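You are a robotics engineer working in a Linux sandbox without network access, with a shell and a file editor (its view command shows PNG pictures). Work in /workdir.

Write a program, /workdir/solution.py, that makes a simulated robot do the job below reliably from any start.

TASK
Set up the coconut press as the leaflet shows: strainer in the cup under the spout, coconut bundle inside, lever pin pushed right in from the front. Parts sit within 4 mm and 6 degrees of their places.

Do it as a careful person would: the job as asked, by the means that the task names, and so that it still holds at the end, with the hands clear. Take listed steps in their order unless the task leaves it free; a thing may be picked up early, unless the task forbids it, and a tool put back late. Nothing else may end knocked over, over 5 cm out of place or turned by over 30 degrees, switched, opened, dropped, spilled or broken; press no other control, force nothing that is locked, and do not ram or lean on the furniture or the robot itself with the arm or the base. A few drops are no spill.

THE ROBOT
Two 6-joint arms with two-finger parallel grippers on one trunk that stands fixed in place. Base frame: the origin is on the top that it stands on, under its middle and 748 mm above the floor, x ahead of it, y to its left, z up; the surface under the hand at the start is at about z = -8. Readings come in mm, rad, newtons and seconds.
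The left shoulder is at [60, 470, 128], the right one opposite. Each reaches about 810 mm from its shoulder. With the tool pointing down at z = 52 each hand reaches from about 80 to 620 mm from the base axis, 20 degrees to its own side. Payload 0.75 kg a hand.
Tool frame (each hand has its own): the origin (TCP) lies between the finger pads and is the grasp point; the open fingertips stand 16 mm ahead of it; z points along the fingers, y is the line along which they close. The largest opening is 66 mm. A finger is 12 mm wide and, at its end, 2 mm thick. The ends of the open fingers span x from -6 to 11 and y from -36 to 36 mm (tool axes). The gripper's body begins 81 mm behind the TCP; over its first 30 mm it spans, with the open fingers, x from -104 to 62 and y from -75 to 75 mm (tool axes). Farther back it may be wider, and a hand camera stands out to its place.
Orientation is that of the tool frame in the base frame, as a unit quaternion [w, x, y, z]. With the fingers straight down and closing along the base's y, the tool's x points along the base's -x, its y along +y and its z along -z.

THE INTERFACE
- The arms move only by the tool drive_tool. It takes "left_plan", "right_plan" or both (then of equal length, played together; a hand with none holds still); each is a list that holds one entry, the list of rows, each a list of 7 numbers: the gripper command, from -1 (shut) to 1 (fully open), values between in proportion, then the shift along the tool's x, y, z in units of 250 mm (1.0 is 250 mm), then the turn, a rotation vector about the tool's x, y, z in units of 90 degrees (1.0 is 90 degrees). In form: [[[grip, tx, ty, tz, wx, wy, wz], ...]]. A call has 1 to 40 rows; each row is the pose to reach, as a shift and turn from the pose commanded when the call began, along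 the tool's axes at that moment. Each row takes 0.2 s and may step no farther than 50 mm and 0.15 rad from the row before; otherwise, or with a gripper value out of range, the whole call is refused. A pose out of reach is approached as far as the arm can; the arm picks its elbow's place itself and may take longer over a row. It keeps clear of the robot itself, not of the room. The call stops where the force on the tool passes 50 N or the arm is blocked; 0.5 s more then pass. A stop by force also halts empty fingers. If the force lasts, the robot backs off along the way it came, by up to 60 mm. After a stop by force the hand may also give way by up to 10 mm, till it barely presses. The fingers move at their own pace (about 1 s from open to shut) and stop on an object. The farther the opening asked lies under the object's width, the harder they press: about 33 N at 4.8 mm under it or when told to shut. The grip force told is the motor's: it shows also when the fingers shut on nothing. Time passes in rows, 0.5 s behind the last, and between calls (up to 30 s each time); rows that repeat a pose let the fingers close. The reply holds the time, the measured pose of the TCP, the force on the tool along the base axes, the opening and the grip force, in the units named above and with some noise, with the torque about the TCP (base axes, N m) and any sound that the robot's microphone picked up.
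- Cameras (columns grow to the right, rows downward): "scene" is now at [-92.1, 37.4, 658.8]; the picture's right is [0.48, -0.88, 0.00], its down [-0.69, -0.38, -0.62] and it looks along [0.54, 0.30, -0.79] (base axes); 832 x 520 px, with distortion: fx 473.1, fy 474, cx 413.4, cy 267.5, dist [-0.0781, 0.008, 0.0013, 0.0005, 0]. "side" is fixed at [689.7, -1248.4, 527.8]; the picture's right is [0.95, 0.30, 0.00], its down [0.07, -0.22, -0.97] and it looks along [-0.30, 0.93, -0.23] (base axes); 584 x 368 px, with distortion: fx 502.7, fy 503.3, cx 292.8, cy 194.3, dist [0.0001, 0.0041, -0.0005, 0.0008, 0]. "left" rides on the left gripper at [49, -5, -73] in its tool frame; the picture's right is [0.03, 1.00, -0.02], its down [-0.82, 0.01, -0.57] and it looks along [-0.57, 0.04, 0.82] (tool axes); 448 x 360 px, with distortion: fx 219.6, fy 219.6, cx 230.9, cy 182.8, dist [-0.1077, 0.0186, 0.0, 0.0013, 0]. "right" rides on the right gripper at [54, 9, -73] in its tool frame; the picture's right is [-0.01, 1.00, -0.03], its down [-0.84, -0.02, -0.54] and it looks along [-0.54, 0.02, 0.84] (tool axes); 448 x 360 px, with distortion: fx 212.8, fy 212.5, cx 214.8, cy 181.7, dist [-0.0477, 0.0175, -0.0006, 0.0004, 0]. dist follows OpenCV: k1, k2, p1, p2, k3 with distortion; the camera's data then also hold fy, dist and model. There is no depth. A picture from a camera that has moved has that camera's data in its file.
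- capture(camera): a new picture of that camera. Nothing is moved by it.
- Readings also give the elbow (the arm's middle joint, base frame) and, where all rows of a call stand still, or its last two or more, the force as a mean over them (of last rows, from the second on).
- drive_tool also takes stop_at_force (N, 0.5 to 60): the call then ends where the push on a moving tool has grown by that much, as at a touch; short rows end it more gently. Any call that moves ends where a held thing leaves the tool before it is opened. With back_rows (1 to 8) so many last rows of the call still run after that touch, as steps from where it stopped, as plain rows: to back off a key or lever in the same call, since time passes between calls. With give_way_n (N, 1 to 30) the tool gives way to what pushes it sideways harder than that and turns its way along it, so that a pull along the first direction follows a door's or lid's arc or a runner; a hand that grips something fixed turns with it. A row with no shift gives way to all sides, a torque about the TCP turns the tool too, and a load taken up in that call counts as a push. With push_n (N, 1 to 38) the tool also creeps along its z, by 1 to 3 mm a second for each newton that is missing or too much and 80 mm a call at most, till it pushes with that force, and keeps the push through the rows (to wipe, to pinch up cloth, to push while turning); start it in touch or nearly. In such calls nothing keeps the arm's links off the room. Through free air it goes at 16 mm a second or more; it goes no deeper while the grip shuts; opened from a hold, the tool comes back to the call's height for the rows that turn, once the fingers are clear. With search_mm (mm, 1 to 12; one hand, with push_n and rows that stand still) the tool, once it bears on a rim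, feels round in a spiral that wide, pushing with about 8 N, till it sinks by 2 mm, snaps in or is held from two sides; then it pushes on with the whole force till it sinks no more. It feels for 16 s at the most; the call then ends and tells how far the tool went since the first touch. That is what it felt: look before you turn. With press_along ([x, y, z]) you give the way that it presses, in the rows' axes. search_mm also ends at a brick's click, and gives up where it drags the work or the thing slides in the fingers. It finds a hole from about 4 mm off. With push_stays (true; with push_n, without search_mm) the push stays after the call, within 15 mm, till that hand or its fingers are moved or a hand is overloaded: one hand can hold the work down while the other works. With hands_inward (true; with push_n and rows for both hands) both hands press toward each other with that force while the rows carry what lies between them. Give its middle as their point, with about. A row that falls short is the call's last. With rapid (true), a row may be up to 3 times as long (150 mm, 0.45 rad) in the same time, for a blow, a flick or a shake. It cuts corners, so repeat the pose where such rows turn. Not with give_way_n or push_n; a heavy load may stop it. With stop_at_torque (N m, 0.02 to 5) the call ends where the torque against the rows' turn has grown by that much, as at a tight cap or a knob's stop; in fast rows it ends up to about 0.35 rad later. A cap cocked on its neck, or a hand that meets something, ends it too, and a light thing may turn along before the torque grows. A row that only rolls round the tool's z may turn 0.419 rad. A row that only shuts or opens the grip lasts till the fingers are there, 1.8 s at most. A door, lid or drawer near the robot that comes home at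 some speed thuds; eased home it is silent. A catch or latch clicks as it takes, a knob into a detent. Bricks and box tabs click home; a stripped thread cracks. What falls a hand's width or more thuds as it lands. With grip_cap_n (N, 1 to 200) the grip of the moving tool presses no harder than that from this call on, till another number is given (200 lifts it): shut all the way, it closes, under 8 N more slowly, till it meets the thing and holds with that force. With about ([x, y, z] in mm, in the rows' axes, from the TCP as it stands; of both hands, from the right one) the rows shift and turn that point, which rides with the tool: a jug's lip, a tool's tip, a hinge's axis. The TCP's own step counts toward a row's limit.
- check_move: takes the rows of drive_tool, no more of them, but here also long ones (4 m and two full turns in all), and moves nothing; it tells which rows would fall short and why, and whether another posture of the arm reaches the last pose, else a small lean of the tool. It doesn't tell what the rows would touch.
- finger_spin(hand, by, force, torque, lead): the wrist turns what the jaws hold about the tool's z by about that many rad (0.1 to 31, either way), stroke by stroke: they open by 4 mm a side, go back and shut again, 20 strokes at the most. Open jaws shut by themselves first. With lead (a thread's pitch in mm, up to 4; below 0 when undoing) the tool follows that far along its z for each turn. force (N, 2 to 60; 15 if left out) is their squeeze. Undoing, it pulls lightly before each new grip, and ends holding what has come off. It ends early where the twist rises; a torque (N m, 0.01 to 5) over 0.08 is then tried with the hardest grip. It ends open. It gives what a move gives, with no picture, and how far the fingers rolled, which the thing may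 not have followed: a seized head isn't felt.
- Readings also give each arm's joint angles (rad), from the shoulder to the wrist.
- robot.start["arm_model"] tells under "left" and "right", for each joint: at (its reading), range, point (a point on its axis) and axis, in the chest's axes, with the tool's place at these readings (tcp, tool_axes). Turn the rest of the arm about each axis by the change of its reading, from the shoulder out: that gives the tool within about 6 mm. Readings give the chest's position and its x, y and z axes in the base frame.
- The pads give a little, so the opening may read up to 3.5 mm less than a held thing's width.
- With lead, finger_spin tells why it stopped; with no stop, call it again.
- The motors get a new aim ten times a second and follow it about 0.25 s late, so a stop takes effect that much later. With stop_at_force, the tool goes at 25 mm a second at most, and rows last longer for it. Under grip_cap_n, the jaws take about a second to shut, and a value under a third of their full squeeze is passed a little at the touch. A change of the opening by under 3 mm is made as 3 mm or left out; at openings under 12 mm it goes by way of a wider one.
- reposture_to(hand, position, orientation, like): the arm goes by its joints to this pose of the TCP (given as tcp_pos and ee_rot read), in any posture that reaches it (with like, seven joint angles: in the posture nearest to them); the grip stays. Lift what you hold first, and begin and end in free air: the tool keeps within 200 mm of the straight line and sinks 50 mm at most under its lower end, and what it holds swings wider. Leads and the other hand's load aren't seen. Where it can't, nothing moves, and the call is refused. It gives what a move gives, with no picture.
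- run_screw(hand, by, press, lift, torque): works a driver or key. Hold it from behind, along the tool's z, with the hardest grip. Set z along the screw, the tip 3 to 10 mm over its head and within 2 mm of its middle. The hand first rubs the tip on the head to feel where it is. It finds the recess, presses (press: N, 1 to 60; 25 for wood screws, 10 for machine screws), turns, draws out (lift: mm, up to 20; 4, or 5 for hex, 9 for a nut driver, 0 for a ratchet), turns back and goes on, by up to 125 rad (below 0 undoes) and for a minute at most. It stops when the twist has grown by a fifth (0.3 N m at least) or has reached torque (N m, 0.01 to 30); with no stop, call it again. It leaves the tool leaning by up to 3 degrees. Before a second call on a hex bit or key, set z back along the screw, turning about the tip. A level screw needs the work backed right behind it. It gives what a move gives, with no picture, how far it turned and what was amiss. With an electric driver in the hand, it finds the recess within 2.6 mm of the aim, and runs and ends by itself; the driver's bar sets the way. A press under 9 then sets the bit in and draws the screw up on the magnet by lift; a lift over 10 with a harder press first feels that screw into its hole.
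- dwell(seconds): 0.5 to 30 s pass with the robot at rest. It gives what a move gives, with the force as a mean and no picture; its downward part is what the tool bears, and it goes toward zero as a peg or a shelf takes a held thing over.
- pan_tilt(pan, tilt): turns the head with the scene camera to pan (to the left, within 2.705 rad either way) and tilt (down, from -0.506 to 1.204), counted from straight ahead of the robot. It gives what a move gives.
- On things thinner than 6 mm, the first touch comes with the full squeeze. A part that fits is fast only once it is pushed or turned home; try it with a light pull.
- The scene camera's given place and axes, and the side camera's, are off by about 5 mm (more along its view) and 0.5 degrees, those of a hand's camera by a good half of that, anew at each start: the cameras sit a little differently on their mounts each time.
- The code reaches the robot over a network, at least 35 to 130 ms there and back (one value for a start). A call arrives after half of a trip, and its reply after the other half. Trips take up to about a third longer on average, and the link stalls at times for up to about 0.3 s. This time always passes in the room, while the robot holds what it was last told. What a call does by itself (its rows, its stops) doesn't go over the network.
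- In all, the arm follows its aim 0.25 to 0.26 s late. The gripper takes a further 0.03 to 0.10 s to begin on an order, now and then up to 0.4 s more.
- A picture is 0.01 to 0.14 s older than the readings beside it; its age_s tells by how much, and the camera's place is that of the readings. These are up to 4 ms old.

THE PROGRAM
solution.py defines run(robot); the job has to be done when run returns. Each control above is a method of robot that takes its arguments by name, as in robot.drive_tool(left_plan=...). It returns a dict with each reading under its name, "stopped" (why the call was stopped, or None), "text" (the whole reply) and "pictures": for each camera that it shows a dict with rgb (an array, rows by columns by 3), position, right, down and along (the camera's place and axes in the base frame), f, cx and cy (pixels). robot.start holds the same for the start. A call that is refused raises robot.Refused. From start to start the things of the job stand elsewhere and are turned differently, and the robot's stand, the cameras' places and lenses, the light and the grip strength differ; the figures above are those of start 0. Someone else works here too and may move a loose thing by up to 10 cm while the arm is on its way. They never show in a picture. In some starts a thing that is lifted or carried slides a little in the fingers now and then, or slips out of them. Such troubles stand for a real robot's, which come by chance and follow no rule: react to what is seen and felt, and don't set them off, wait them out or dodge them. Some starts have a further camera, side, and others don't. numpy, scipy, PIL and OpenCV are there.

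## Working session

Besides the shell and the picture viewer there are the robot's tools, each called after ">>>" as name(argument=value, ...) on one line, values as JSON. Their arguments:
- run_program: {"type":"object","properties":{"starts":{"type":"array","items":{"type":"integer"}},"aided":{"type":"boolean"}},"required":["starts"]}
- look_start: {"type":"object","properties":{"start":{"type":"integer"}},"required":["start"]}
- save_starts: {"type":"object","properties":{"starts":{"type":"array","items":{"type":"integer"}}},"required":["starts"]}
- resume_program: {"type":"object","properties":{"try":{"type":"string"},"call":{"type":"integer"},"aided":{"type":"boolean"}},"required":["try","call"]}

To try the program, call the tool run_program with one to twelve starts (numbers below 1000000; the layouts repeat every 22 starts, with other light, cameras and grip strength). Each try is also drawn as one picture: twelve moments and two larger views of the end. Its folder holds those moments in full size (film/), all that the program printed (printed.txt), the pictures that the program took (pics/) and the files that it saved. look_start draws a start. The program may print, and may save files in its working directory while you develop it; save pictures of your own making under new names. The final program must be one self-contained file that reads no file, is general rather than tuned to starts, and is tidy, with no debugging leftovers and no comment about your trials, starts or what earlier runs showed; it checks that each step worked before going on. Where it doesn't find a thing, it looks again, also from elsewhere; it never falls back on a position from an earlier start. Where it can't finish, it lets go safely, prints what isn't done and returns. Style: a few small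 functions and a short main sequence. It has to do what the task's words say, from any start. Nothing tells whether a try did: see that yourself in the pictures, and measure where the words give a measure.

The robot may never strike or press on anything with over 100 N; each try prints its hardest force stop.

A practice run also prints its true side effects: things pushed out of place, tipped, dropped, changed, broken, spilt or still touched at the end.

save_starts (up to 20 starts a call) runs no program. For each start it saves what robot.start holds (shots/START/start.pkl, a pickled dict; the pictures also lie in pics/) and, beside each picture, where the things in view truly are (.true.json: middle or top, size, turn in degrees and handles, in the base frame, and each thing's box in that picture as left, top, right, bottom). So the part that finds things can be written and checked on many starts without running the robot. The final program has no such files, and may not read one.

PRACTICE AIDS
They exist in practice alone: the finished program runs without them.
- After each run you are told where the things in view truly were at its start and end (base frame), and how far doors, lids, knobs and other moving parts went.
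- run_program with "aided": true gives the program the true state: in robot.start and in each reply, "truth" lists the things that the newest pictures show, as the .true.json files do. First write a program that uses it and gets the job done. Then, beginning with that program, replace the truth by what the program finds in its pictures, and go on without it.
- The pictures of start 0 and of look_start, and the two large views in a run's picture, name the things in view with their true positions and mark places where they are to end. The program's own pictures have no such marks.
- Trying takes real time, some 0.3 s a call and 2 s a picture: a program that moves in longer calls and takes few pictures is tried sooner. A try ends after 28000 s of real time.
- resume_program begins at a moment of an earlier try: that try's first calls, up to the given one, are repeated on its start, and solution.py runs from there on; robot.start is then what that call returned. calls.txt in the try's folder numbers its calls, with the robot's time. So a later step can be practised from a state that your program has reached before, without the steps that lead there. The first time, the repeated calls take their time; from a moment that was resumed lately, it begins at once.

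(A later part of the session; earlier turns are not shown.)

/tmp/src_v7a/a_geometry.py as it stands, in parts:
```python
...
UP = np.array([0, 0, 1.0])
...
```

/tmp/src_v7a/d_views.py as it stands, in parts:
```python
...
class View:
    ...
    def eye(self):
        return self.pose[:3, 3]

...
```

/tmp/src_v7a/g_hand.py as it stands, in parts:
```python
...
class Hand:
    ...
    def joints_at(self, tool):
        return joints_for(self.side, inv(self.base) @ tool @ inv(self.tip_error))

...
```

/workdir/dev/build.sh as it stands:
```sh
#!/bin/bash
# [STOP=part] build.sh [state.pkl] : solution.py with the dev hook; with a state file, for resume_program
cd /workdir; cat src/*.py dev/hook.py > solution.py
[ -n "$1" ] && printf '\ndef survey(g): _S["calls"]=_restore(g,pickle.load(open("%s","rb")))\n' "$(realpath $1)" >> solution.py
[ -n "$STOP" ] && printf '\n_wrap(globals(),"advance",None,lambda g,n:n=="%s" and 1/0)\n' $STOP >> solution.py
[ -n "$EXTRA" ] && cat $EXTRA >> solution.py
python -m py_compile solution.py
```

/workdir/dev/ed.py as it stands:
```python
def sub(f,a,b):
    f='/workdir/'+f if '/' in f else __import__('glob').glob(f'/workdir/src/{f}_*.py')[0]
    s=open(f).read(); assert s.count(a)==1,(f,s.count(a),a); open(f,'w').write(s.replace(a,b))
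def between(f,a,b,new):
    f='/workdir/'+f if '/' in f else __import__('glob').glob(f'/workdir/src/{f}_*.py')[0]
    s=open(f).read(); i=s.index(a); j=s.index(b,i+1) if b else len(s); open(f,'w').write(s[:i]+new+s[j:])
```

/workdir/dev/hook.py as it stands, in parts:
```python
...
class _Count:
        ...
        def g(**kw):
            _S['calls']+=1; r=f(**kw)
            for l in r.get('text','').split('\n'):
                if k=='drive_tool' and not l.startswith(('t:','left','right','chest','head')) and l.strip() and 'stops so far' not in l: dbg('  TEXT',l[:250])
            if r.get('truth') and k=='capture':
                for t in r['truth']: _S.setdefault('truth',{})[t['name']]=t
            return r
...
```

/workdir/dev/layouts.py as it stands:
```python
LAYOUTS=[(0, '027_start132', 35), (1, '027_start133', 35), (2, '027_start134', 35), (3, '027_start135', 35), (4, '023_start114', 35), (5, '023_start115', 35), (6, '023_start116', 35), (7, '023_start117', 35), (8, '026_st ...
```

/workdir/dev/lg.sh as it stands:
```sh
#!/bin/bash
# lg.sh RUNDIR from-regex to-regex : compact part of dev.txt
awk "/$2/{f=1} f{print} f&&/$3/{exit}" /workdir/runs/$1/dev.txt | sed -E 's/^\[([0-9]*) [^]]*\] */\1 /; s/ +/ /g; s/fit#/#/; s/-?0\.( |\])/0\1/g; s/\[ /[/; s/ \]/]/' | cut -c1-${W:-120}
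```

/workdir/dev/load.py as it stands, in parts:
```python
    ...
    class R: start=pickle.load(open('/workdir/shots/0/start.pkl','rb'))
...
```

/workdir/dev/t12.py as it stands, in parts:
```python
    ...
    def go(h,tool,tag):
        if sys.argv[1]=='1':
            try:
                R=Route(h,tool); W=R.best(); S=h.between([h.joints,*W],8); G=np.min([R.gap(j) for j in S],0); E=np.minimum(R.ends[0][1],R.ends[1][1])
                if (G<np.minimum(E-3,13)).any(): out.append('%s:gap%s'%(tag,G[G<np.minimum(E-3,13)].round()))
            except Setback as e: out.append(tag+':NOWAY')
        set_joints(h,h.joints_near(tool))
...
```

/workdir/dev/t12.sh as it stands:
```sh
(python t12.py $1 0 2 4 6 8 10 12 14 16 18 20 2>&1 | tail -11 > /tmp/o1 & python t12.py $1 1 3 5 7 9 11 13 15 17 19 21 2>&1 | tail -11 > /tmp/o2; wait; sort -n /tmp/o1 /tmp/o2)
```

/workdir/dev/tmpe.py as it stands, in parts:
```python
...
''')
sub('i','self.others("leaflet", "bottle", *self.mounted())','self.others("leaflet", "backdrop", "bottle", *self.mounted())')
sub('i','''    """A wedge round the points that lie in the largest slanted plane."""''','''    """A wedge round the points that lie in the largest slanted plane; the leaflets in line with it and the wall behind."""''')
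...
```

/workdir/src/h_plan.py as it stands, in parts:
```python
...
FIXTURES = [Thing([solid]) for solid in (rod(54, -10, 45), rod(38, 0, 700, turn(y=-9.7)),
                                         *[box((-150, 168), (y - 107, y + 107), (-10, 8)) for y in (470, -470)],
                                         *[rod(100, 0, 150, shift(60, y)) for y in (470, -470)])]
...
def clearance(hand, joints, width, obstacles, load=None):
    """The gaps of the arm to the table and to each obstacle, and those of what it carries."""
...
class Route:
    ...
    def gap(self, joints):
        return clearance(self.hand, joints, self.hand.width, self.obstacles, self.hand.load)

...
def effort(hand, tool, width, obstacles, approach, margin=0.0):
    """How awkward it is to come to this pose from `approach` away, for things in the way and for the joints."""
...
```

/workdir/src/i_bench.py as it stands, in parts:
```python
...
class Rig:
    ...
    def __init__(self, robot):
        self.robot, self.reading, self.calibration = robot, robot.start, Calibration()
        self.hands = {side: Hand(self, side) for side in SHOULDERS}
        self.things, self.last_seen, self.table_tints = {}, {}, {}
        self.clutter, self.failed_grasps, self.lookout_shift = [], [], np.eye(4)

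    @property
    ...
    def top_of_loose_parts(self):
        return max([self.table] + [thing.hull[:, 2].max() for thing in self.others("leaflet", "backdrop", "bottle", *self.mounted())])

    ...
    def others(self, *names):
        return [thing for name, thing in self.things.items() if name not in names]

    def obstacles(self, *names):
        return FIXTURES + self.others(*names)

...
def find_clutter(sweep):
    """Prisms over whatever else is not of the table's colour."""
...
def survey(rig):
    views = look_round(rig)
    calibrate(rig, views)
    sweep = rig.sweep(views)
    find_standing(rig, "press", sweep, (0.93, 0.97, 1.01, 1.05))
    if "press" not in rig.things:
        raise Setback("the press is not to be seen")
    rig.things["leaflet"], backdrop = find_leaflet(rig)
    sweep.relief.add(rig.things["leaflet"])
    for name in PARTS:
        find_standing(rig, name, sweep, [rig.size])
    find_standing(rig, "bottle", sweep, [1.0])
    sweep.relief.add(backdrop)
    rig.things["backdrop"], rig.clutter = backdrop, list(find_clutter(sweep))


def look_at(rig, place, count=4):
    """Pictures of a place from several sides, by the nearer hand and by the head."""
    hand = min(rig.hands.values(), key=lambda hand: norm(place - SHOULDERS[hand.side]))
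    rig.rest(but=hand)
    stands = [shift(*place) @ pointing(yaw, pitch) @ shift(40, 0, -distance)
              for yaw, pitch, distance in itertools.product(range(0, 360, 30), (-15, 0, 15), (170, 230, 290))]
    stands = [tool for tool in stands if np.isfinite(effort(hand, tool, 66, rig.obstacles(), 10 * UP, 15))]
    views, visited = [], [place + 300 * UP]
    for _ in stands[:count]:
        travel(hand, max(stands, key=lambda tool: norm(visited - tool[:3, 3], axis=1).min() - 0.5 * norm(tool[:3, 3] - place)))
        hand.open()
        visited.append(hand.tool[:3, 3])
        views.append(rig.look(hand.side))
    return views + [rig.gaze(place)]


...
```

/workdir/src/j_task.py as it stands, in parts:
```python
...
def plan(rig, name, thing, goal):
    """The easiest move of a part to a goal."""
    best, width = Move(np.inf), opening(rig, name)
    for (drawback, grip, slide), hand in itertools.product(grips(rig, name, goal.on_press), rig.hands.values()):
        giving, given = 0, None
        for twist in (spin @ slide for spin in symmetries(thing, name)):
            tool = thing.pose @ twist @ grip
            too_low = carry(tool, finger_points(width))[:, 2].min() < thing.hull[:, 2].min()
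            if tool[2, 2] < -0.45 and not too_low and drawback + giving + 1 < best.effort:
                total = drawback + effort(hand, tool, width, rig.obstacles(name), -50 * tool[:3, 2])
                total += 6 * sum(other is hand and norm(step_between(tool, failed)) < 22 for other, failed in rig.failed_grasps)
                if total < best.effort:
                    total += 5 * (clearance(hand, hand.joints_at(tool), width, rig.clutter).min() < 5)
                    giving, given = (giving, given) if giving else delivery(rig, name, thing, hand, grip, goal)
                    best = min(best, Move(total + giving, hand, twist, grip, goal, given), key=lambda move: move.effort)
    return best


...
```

```bash
cd /workdir/dev; python - <<'E'
from ed import *
sub('i','self.others("leaflet", "backdrop", "bottle",','self.others("leaflet", "bottle",')
sub('i','''    rig.things["backdrop"], rig.clutter = backdrop, list(find_clutter(sweep))
''','''    rig.clutter = [backdrop, *find_clutter(sweep)]
''')
sub('i','''        self.clutter, self.failed_grasps, self.lookout_shift = [], [], np.eye(4)
''','''        self.failed_grasps, self.lookout_shift = [], np.eye(4)
        self.clutter = []  # generous outlines of what is not part of the job
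''')
sub('i','effort(hand, tool, 66, rig.obstacles(), 10 * UP, 15)','effort(hand, tool, 66, rig.obstacles() + rig.clutter, 10 * UP, 15)')
sub('j','total += 5 * (clearance(hand, hand.joints_at(tool), width, rig.clutter).min() < 5)','total += max(0, *10 - clearance(hand, hand.joints_at(tool), width, rig.clutter)) / 2.5')
E
(bash t12.sh 1 > /tmp/t12.txt &); sleep 570; cat /tmp/t12.txt
```

```text
(no output)
```

```bash
cd /workdir; dev/lg.sh 031_start139 '^.661.*TAKE' '^.720.*TAKE'; echo; W=160 dev/lg.sh 031_start137 '^.421.*TAKE' '^.534.*TAKE'
```

```text
661 TAKE lever left effort 15.6 [220 60] tilt 24 [-73. 27. 95. 26. 65. 5.]
664 #161 lever 0.76 [0.8 0.3 -2.4 0 0 0.1]
666 settle 0 [0 -0.7 -0.2]
667 #162 lever 0.75 [0.8 0 0.4 0 0 -0.1]
671 creep -0.5 -10,-19,1 -11,-3,-10 13,13,-2 -1,1,-6 F [-1. -3. 3.]
672 shut 20.3 33.4
674 #163 lever 0.50 [0.2 -3. 11. 0 0.2 0.7]
676 #164 lever 0.49 [0.6 0.2 -0.4 0 -9.4 0]
680 settle 4 [0.5 0.6 -2.]
681 #165 lever 0.46 [0.3 0 -0.1 0 -0.4 -0.1]
689 settle 8 [-0.3 0.1 0.8]
693 creep 5.9 11,-10,35 10,-16,39 2,-17,35 3,-15,42 F [1. -4. 5.]
694 #166 lever 0.47 [0.1 0 0.2 0 -0.3 -0.2]
698 creep -0.0 8,-15,-2 1,-15,14 6,-7,-0 F [1. 1. 2.]
701 #167 lever 0.30 [0.9 -5.8 0 0 0 2.4]
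701 SETBACK the lever is not where it should be
720 #168 whole 0.59 [-1.4 0.5 -0.9 0 0 0.1]
720 find lever [215.1 109.7 7.2] yaw -88 tilt 0 sup 0.72 like 0.17
720 find lever [215.1 109.7 7.] yaw -88 tilt 0 sup 0.72 like 0.15
720 truth {'centre': [216.0, 42.0, 4.0], 'yaw': -89.0, 'tilt': 0}
720 TAKE lever left effort 3.0 seat tilt 12 [-70 26. 96. -5. 47. 21.]

421 TAKE lever left effort 2.9 seat tilt 12 [-73. 47. 57. -3. 65. 15.]
423 #113 whole 0.68 [0.8 -0.2 0.3 0 0 0]
423 #114 whole 0.64 [0 0.1 0.1 0 0 0]
426 #115 lever 0.64 [-0.3 -0.2 0.6 0 0 -0.1]
430 settle 2 [0.1 0.4 -0.7]
431 #116 lever 0.60 [0.7 -0.1 1.5 0 0 0]
436 creep 0.1 -5,12,-21 10,-6,4 12,-1,5 1,4,11 2,2,0 F [-1. 3. 3.]
437 shut 21.2 33.3
439 #117 lever 0.75 [0.1 0.2 -0.2 0 -0.3 0.2]
442 #118 lever 0.55 [0 0 -0.1 0 -0.1 0]
443 settle 1 [-0.1 0.6 -1.1]
444 #119 lever 0.56 [0.1 0 0 0 0 0]
452 settle 8 [-0.4 0.6 -0.2]
457 creep 0.2 -12,-3,5 -8,-0,19 1,2,10 5,-1,6 5,-1,2 F [3. -2. 6.]
458 #120 lever 0.60 [0 0 0.1 0 -6.7 -0.6]
458 NOTE peck lever
463 creep 0.1 3,-0,-66 3,-10,-37 7,-3,-16 -0,-0,-21 -2,1,-1 F [1. -2. -3.]
464 #121 lever 0.61 [-0.1 0 0.1 0 0.2 0]
471 settle 7 [-0.3 -0.3 -1.2]
476 creep -0.2 -3,-1,18 -3,-1,34 -1,5,23 4,1,0 0,4,-2 F [4. -2. 9.]
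477 #122 lever 0.59 [-0.2 -0.2 0.2 0 -6.7 0.5]
477 NOTE peck lever
483 creep 1.1 -2,2,-40 -3,3,-18 1,2,-12 11,-7,-11 11,-8,-11 8,-5,-11 F [7. -6. 1.]
484 #123 lever 0.58 [-0.1 0 0.4 0 0.2 0]
492 settle 8 [-0.1 0.2 -0.2]
496 creep -0.9 -3,1,6 -4,7,11 0,6,13 1,11,-9 F [2. 0 8.]
497 #124 lever 0.65 [-0.2 0.1 -0.1 0 -7.4 -0.3]
497 NOTE peck lever
502 creep 1.8 -6,-10,-18 2,-7,-12 1,-6,-18 -5,-12,-18 3,-4,-18 F [4. -5. 0]
503 #125 lever 0.60 [0 0 -0.1 0 -0.2 0]
511 settle 8 [-0.1 -0.5 -0.3]
514 creep -1.0 6,-3,-21 6,-2,-19 -4,3,-10 F [8. -9. 3.]
515 #126 lever 0.64 [0.3 0 0 0 0.2 0.1]
520 creep -0.2 -9,6,-0 -3,-5,-7 -6,-0,-7 6,4,20 0,-6,-2 F [8. -8. 4.]
521 #127 lever 0.53 [-0.3 0 0.1 0 1.3 0.1]
526 creep 5.8 -2,5,-1 4,20,18 6,26,16 5,31,18 7,34,4 F [0 5. 7.]
527 settle 1 [0.2 0 0.4]
531 creep -0.7 5,3,2 -0,-1,16 4,1,7 F [-6. 6. -5.]
534 #128 whole 0.70 [0 -0.9 0 0 0 0]
534 #129 lever 0.53 [0 1.4 0.2 0 0 -0.6]
534 lever off [0 1.4 0.2 0 0 -0.6]
534 TAKE pin right effort 3.3 seat tilt 25 [53. 45. 63. -13. 49. 31.]
```

```bash
sleep 500; cat /tmp/t12.txt
```

```text
0 | c8 | 39s | stra/l 12 | disc-carry:gap[2.] | plun/r 6>240,-20
1 | c11 | 45s | disc-carry:gap[-1.] | slee-to:gap[1.] | bund/r 9>140,0 | bund-carry:gap[12.] | leve/l 15>200,0
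2 | c10 | 38s | disc/l 13
3 | c10 | 43s | leve/l 21>200,80 | pin/r 10>200,0
4 | c10 | 39s | slee-to:gap[0.] | leve/l 17>220,60
5 | c13 | 35s | slee/r 6>160,-40
6 | c9 | 38s | bund/l 12 | plun/l 33
7 | c10 | 44s | stra/l 12>200,0 | slee-to:gap[0.] | plun/r 7>200,0 | leve/l 16>220,60
8 | c11 | 43s | stra/l 9 | disc-carry:gap[10.]
9 | c10 | 42s | disc/l 13 | slee/r 6>180,0
10 | c8 | 62s | disc/l 22 | slee/r 6>200,-60
11 | c9 | 39s | plun/l 10 | pin/r 8
12 | c10 | 43s
13 | c12 | 65s | disc/r 18>180,20 | leve/l 20>240,20
14 | c10 | 35s | stra/l 13>160,-20
15 | c8 | 40s | bund/l 14
16 | c9 | 37s | slee/r 6>280,-20
17 | c10 | 61s | leve/l 15>220,0
18 | c15 | 50s | disc-carry:gap[1.] | leve/l 9
19 | c7 | 36s | disc-carry:gap[1.] | bund/r 9>140,-40
20 | c9 | 45s | disc/l 10 | bund/l 11 | leve/l 14>180,40
21 | c9 | 47s | stra/l 8 | disc-carry:gap[1.] | slee/r 6>220,-40 | pin/r 8>220,0
```

```bash
cd /workdir/dev; python - <<'E'
from ed import *
sub('dev/t12.py',"out.append('%s:gap%s'%(tag,G[G<np.minimum(E-3,13)].round()))","""
                    k=(G-np.minimum(E-3,13)).argmin(); N=[*range(len(FIXTURES)),*g.things,*['clutter']*len(g.clutter)]; N=['table',*N,*['load-%s'%x for x in N]]
                    out.append('%s:%s %s'%(tag,N[k],' '.join('%.0f'%v for j in [h.joints,*S] if (v:=R.gap(j)[k])<25)))""")
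E
python t12.py 1 1 0 21 & python t12.py 1 4 18 19; wait
```

```text
4 | c10 | 43s | slee-to:press 5 5 5 0 3 6 9 13 16 20 23 | leve/l 17>220,60
0 | c8 | 45s | stra/l 12 | disc-carry:press 24 17 11 5 2 6 | plun/r 6>240,-20
18 | c15 | 49s | disc-carry:press 23 19 15 11 7 3 -0 3 5 | leve/l 9
1 | c11 | 49s | disc-carry:press 25 19 14 9 5 -0 5 | slee-to:press 5 5 5 1 6 11 17 23 | bund/r 9>140,0 | bund-carry:press 15 12 16 16 13 16 21 | leve/l 15>200,0
19 | c7 | 37s | bund/r 12>260,-80
21 | c9 | 47s | stra/l 8 | slee/r 6>220,-40 | pin/r 8>220,0
```

```bash
cd /workdir; dev/build.sh
```

```text
(no output)
```

>>> run_program(starts=[145,156,157,159,160,164,165], aided=true)

```text
start 145: the program ran to its end; ended at 924 s after 608 calls; force stops 0; side effects: none; picture: runs/032_start145/film.png
truly, at the start (base frame, mm): milk cup middle [252.0, 343.0, 17.0], turned -80.0 degrees; milk strainer middle [337.0, 432.0, 4.0], turned -113.0 degrees; spouted pan middle [462.0, 440.0, 3.0], turned 96.0 degrees; drain disc middle [495.0, 66.0, -2.0], turned -108.0 degrees; pierced sleeve middle [178.0, 118.0, 30.0], turned -94.0 degrees; coconut bundle middle [235.0, -101.0, 13.0], turned -118.0 degrees; plunger middle [472.0, 291.0, 20.0], turned -16.0 degrees; press lever middle [279.0, 115.0, 6.0], turned -97.0 degrees; pivot pin middle [441.0, -76.0, 2.0], turned -74.0 degrees; copper hopper middle [388.0, -378.0, 22.0], turned -89.0 degrees; powder drawer middle [239.0, -392.0, 15.0], turned -89.0 degrees; clamp plate middle [412.0, -548.0, 7.0], turned -99.0 degrees; plate rest middle [412.0, -548.0, -2.0], turned -99.0 degrees; spacer middle [187.0, -303.0, 6.0], turned -47.0 degrees; wing nut middle [237.0, -278.0, 4.0], turned -78.0 degrees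; wing nut middle [375.0, -266.0, 4.0], turned -67.0 degrees
truly, at the end (base frame, mm): milk cup middle [385.0, 211.0, 39.0], turned 85.0 degrees; milk strainer middle [385.0, 212.0, 63.0], turned -165.0 degrees; spouted pan middle [376.0, 134.0, 97.0], turned -94.0 degrees; drain disc middle [374.0, 112.0, 96.0], turned -96.0 degrees; pierced sleeve middle [373.0, 112.0, 128.0], turned -97.0 degrees; coconut bundle middle [373.0, 113.0, 123.0], turned -60.0 degrees; plunger middle [373.0, 111.0, 171.0], turned -68.0 degrees; press lever middle [376.0, 135.0, 213.0], turned -96.0 degrees; pivot pin middle [354.0, 12.0, 214.0], turned -97.0 degrees; woven tray middle [280.0, 711.0, 4.0], turned -102.0 degrees; powder drawer middle [239.0, -392.0, 15.0], turned -89.0 degrees; copper hopper middle [388.0, -378.0, 22.0], turned -89.0 degrees; clamp plate middle [412.0, -548.0, 7.0], turned -99.0 degrees; plate rest middle [412.0, -548.0, -2.0], turned -99.0 degrees; spacer middle [187.0, -303.0, 6.0], turned -47.0 degrees; wing nut middle [237.0, -278.0, 4.0], turned -78.0 degrees
Setback: the cup is not where it should be

start 156: the program ran to its end; ended at 644 s after 421 calls; force stops 0; side effects: none; picture: runs/032_start156/film.png
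truly, at the start (base frame, mm): milk cup middle [323.0, 382.0, 18.0], turned -126.0 degrees; milk strainer middle [272.0, 479.0, 7.0], turned -103.0 degrees; spouted pan middle [84.0, 235.0, 6.0], turned 89.0 degrees; drain disc middle [447.0, 583.0, 1.0], turned -52.0 degrees; pierced sleeve middle [431.0, 369.0, 31.0], turned 98.0 degrees; coconut bundle middle [122.0, -4.0, 14.0], turned -111.0 degrees; plunger middle [467.0, 164.0, 22.0], turned 113.0 degrees; press lever middle [197.0, 200.0, 9.0], turned -99.0 degrees; pivot pin middle [450.0, 39.0, 4.0], turned -74.0 degrees; washing-up liquid middle [567.0, 471.0, 96.0], turned -38.0 degrees; clamp plate middle [395.0, -509.0, 11.0], turned -77.0 degrees; plate rest middle [395.0, -509.0, 1.0], turned -77.0 degrees; picture leaflet middle [572.0, -523.0, 123.0], turned -93.0 degrees; powder drawer middle [177.0, -320.0, 19.0], turned -90.0 degrees; wing nut middle [299.0, -243.0, 6.0], turned -151.0 degrees; copper hopper middle [446.0, -254.0, 26.0], turned -150.0 degrees
truly, at the end (base frame, mm): milk cup middle [335.0, 268.0, 39.0], turned 140.0 degrees; milk strainer middle [336.0, 268.0, 63.0], turned -152.0 degrees; spouted pan middle [331.0, 193.0, 95.0], turned -92.0 degrees; drain disc middle [331.0, 173.0, 94.0], turned 170.0 degrees; pierced sleeve middle [331.0, 173.0, 124.0], turned 21.0 degrees; coconut bundle middle [329.0, 174.0, 119.0], turned -160.0 degrees; plunger middle [331.0, 173.0, 165.0], turned 109.0 degrees; press lever middle [332.0, 195.0, 205.0], turned -93.0 degrees; pivot pin middle [317.0, 78.0, 205.0], turned -94.0 degrees; clamp plate middle [395.0, -509.0, 11.0], turned -77.0 degrees; plate rest middle [395.0, -509.0, 1.0], turned -77.0 degrees; woven tray middle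 [241.0, 819.0, 7.0], turned -142.0 degrees; powder drawer middle [177.0, -320.0, 19.0], turned -90.0 degrees; picture leaflet middle [572.0, -523.0, 123.0], turned -93.0 degrees; drip plate middle [450.0, 749.0, 3.0], turned -124.0 degrees; wing nut middle [299.0, -243.0, 6.0], turned -151.0 degrees

start 157: the program ran to its end; ended at 936 s after 638 calls; force stops 0; side effects: none; picture: runs/032_start157/film.png
truly, at the start (base frame, mm): milk cup middle [122.0, 306.0, 24.0], turned -101.0 degrees; milk strainer middle [263.0, 414.0, 11.0], turned -76.0 degrees; spouted pan middle [360.0, 432.0, 10.0], turned -91.0 degrees; drain disc middle [367.0, 559.0, 5.0], turned -30.0 degrees; pierced sleeve middle [496.0, 414.0, 38.0], turned -147.0 degrees; coconut bundle middle [306.0, -78.0, 20.0], turned -101.0 degrees; plunger middle [83.0, 82.0, 28.0], turned -122.0 degrees; press lever middle [255.0, 187.0, 14.0], turned -97.0 degrees; pivot pin middle [373.0, -21.0, 9.0], turned -95.0 degrees; clamp plate middle [364.0, -486.0, 14.0], turned -115.0 degrees; plate rest middle [364.0, -486.0, 5.0], turned -115.0 degrees; powder drawer middle [252.0, -344.0, 22.0], turned -124.0 degrees; picture leaflet middle [546.0, -540.0, 137.0], turned -96.0 degrees; copper hopper middle [402.0, -266.0, 26.0], turned -91.0 degrees; wing nut middle [291.0, -246.0, 9.0], turned -145.0 degrees; spacer middle [169.0, -272.0, 13.0], turned -41.0 degrees
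truly, at the end (base frame, mm): milk cup middle [348.0, 268.0, 47.0], turned -93.0 degrees; milk strainer middle [349.0, 268.0, 72.0], turned -131.0 degrees; spouted pan middle [340.0, 188.0, 107.0], turned -96.0 degrees; drain disc middle [337.0, 165.0, 106.0], turned 53.0 degrees; pierced sleeve middle [339.0, 166.0, 139.0], turned -155.0 degrees; coconut bundle middle [335.0, 167.0, 133.0], turned -153.0 degrees; plunger middle [339.0, 167.0, 183.0], turned 112.0 degrees; press lever middle [340.0, 190.0, 227.0], turned -97.0 degrees; pivot pin middle [318.0, 62.0, 227.0], turned -97.0 degrees; clamp plate middle [364.0, -486.0, 14.0], turned -115.0 degrees; woven tray middle [252.0, 779.0, 11.0], turned -96.0 degrees; plate rest middle [364.0, -486.0, 5.0], turned -115.0 degrees; powder drawer middle [252.0, -344.0, 22.0], turned -124.0 degrees; picture leaflet middle [546.0, -540.0, 137.0], turned -96.0 degrees; drip plate middle [454.0, 701.0, 7.0], turned -129.0 degrees; spacer middle [169.0, -272.0, 13.0], turned -41.0 degrees
Setback: the bundle is not where it should be
Setback: the left arm was stopped: stopped in row 4 (left hand): the held thing left the tool; the commanded pose is now the measured one
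Setback: the plunger is not in the fingers

start 159: the program ran to its end; ended at 838 s after 534 calls; force stops 0; side effects: none; picture: runs/032_start159/film.png
truly, at the start (base frame, mm): milk cup middle [192.0, 385.0, 23.0], turned -95.0 degrees; milk strainer middle [224.0, 518.0, 11.0], turned -55.0 degrees; spouted pan middle [23.0, 205.0, 10.0], turned 113.0 degrees; drain disc middle [468.0, 192.0, 5.0], turned 56.0 degrees; pierced sleeve middle [472.0, -77.0, 37.0], turned 133.0 degrees; coconut bundle middle [236.0, 4.0, 19.0], turned -39.0 degrees; plunger middle [336.0, 498.0, 27.0], turned 75.0 degrees; press lever middle [226.0, 211.0, 13.0], turned -87.0 degrees; pivot pin middle [478.0, 15.0, 9.0], turned -63.0 degrees; powder drawer middle [318.0, -283.0, 21.0], turned -118.0 degrees; copper hopper middle [482.0, -298.0, 26.0], turned -72.0 degrees; clamp plate middle [538.0, -482.0, 15.0], turned -74.0 degrees; plate rest middle [538.0, -482.0, 5.0], turned -74.0 degrees; spacer middle [239.0, -201.0, 13.0], turned -85.0 degrees; washing-up liquid middle [529.0, 589.0, 100.0], turned 18.0 degrees; spacer middle [206.0, -174.0, 13.0], turned -109.0 degrees
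truly, at the end (base frame, mm): milk cup middle [328.0, 296.0, 45.0], turned -174.0 degrees; milk strainer middle [328.0, 296.0, 69.0], turned -109.0 degrees; spouted pan middle [337.0, 219.0, 103.0], turned -83.0 degrees; drain disc middle [339.0, 198.0, 102.0], turned 153.0 degrees; pierced sleeve middle [339.0, 199.0, 133.0], turned 143.0 degrees; coconut bundle middle [339.0, 199.0, 128.0], turned -71.0 degrees; plunger middle [338.0, 199.0, 175.0], turned 41.0 degrees; press lever middle [335.0, 221.0, 217.0], turned -82.0 degrees; pivot pin middle [344.0, 99.0, 217.0], turned -82.0 degrees; drip plate middle [368.0, 747.0, 7.0], turned -93.0 degrees; woven tray middle [116.0, 791.0, 11.0], turned -74.0 degrees; washing-up liquid middle [529.0, 589.0, 100.0], turned 18.0 degrees; coffee cup middle [284.0, 877.0, 31.0], turned -52.0 degrees; powder drawer middle [318.0, -283.0, 21.0], turned -118.0 degrees; clamp plate middle [538.0, -482.0, 15.0], turned -74.0 degrees; plate rest middle [538.0, -482.0, 5.0], turned -74.0 degrees
Setback: the cup is not where it should be
Setback: the left arm was stopped: stopped in row 7 (left hand): the held thing left the tool; the commanded pose is now the measured one
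Setback: the lever is not in the fingers

start 160: the program ran to its end; ended at 645 s after 459 calls; force stops 0; side effects: none; picture: runs/032_start160/film.png
truly, at the start (base frame, mm): milk cup middle [165.0, 252.0, 22.0], turned -112.0 degrees; milk strainer middle [261.0, 474.0, 11.0], turned -78.0 degrees; spouted pan middle [396.0, 400.0, 10.0], turned -129.0 degrees; drain disc middle [230.0, 353.0, 6.0], turned 70.0 degrees; pierced sleeve middle [600.0, 476.0, 35.0], turned -6.0 degrees; coconut bundle middle [312.0, -119.0, 19.0], turned -125.0 degrees; plunger middle [456.0, 67.0, 26.0], turned -162.0 degrees; press lever middle [239.0, 144.0, 13.0], turned -93.0 degrees; pivot pin middle [409.0, -53.0, 9.0], turned -71.0 degrees; powder drawer middle [243.0, -362.0, 22.0], turned -46.0 degrees; clamp plate middle [443.0, -486.0, 16.0], turned -87.0 degrees; plate rest middle [443.0, -486.0, 6.0], turned -87.0 degrees; copper hopper middle [450.0, -302.0, 28.0], turned -76.0 degrees; wing nut middle [297.0, -255.0, 11.0], turned -96.0 degrees; picture leaflet middle [595.0, -569.0, 133.0], turned -95.0 degrees; spacer middle [195.0, -254.0, 15.0], turned -62.0 degrees
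truly, at the end (base frame, mm): milk cup middle [381.0, 224.0, 43.0], turned 153.0 degrees; milk strainer middle [381.0, 224.0, 65.0], turned -128.0 degrees; spouted pan middle [375.0, 153.0, 96.0], turned -95.0 degrees; drain disc middle [372.0, 133.0, 95.0], turned 20.0 degrees; pierced sleeve middle [373.0, 135.0, 124.0], turned -24.0 degrees; coconut bundle middle [372.0, 131.0, 119.0], turned -128.0 degrees; plunger middle [372.0, 135.0, 163.0], turned -167.0 degrees; press lever middle [373.0, 155.0, 202.0], turned -95.0 degrees; pivot pin middle [358.0, 42.0, 202.0], turned -95.0 degrees; powder drawer middle [243.0, -362.0, 22.0], turned -46.0 degrees; woven tray middle [293.0, 791.0, 12.0], turned -77.0 degrees; clamp plate middle [443.0, -486.0, 16.0], turned -87.0 degrees; plate rest middle [443.0, -486.0, 6.0], turned -87.0 degrees; drip plate middle [475.0, 655.0, 7.0], turned -91.0 degrees; copper hopper middle [450.0, -302.0, 28.0], turned -76.0 degrees; wing nut middle [297.0, -255.0, 11.0], turned -96.0 degrees

start 164: the program ran to its end; ended at 828 s after 544 calls; force stops 0; side effects: none; picture: runs/032_start164/film.png
truly, at the start (base frame, mm): milk cup middle [226.0, 358.0, 18.0], turned -28.0 degrees; milk strainer middle [252.0, 507.0, 5.0], turned 135.0 degrees; spouted pan middle [336.0, 443.0, 4.0], turned -102.0 degrees; drain disc middle [435.0, 86.0, -1.0], turned 29.0 degrees; pierced sleeve middle [473.0, -100.0, 32.0], turned 39.0 degrees; coconut bundle middle [289.0, -15.0, 13.0], turned 81.0 degrees; plunger middle [450.0, 515.0, 21.0], turned -65.0 degrees; press lever middle [183.0, 173.0, 7.0], turned -88.0 degrees; pivot pin middle [374.0, -105.0, 2.0], turned -77.0 degrees; clamp plate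 middle [416.0, -485.0, 8.0], turned -94.0 degrees; powder drawer middle [236.0, -338.0, 17.0], turned -114.0 degrees; plate rest middle [416.0, -485.0, -2.0], turned -94.0 degrees; copper hopper middle [376.0, -312.0, 19.0], turned -52.0 degrees; picture leaflet middle [572.0, -526.0, 131.0], turned -94.0 degrees; wing nut middle [358.0, -231.0, 2.0], turned -120.0 degrees; wing nut middle [293.0, -217.0, 2.0], turned -40.0 degrees
truly, at the end (base frame, mm): milk cup middle [341.0, 275.0, 41.0], turned -122.0 degrees; milk strainer middle [342.0, 275.0, 66.0], turned 86.0 degrees; spouted pan middle [335.0, 194.0, 101.0], turned -94.0 degrees; drain disc middle [333.0, 173.0, 100.0], turned 160.0 degrees; pierced sleeve middle [333.0, 172.0, 134.0], turned -159.0 degrees; coconut bundle middle [331.0, 169.0, 128.0], turned 150.0 degrees; plunger middle [332.0, 171.0, 178.0], turned -114.0 degrees; press lever middle [335.0, 195.0, 222.0], turned -94.0 degrees; pivot pin middle [319.0, 66.0, 223.0], turned -92.0 degrees; clamp plate middle [416.0, -485.0, 8.0], turned -94.0 degrees; powder drawer middle [236.0, -338.0, 17.0], turned -114.0 degrees; plate rest middle [416.0, -485.0, -2.0], turned -94.0 degrees; woven tray middle [215.0, 817.0, 5.0], turned -104.0 degrees; drip plate middle [410.0, 709.0, 1.0], turned -58.0 degrees; copper hopper middle [376.0, -312.0, 19.0], turned -52.0 degrees; picture leaflet middle [572.0, -526.0, 131.0], turned -94.0 degrees
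Setback: the plunger is not where it should be

start 165: the program ran to its end; ended at 647 s after 434 calls; force stops 0; side effects: none; picture: runs/032_start165/film.png
truly, at the start (base frame, mm): milk cup middle [197.0, 365.0, 14.0], turned -82.0 degrees; milk strainer middle [278.0, 504.0, 3.0], turned -96.0 degrees; spouted pan middle [312.0, 387.0, 2.0], turned -97.0 degrees; drain disc middle [376.0, 252.0, -2.0], turned -180.0 degrees; pierced sleeve middle [314.0, -123.0, 27.0], turned -32.0 degrees; coconut bundle middle [255.0, -40.0, 11.0], turned -108.0 degrees; plunger middle [516.0, 497.0, 18.0], turned -64.0 degrees; press lever middle [144.0, 71.0, 5.0], turned -86.0 degrees; pivot pin middle [395.0, 7.0, 1.0], turned -58.0 degrees; powder drawer middle [261.0, -363.0, 16.0], turned -53.0 degrees; picture leaflet middle [564.0, 218.0, 130.0], turned -85.0 degrees; clamp plate middle [484.0, -530.0, 8.0], turned -99.0 degrees; copper hopper middle [482.0, -336.0, 22.0], turned -106.0 degrees; plate rest middle [484.0, -530.0, -2.0], turned -99.0 degrees; spacer middle [247.0, -257.0, 7.0], turned -55.0 degrees; washing-up liquid middle [494.0, -219.0, 93.0], turned -60.0 degrees
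truly, at the end (base frame, mm): milk cup middle [292.0, 246.0, 35.0], turned -167.0 degrees; milk strainer middle [292.0, 246.0, 57.0], turned 148.0 degrees; spouted pan middle [298.0, 174.0, 88.0], turned -85.0 degrees; drain disc middle [300.0, 155.0, 87.0], turned 125.0 degrees; pierced sleeve middle [299.0, 156.0, 116.0], turned -27.0 degrees; coconut bundle middle [300.0, 153.0, 111.0], turned -179.0 degrees; plunger middle [299.0, 157.0, 155.0], turned -14.0 degrees; press lever middle [298.0, 176.0, 194.0], turned -85.0 degrees; pivot pin middle [300.0, 62.0, 194.0], turned -85.0 degrees; drip plate middle [267.0, 729.0, 0.0], turned -95.0 degrees; powder drawer middle [261.0, -363.0, 16.0], turned -53.0 degrees; coffee cup middle [289.0, 836.0, 26.0], turned -58.0 degrees; woven tray middle [71.0, 757.0, 5.0], turned -82.0 degrees; clamp plate middle [484.0, -530.0, 8.0], turned -99.0 degrees; plate rest middle [484.0, -530.0, -2.0], turned -99.0 degrees; spacer middle [247.0, -257.0, 7.0], turned -55.0 degrees
```

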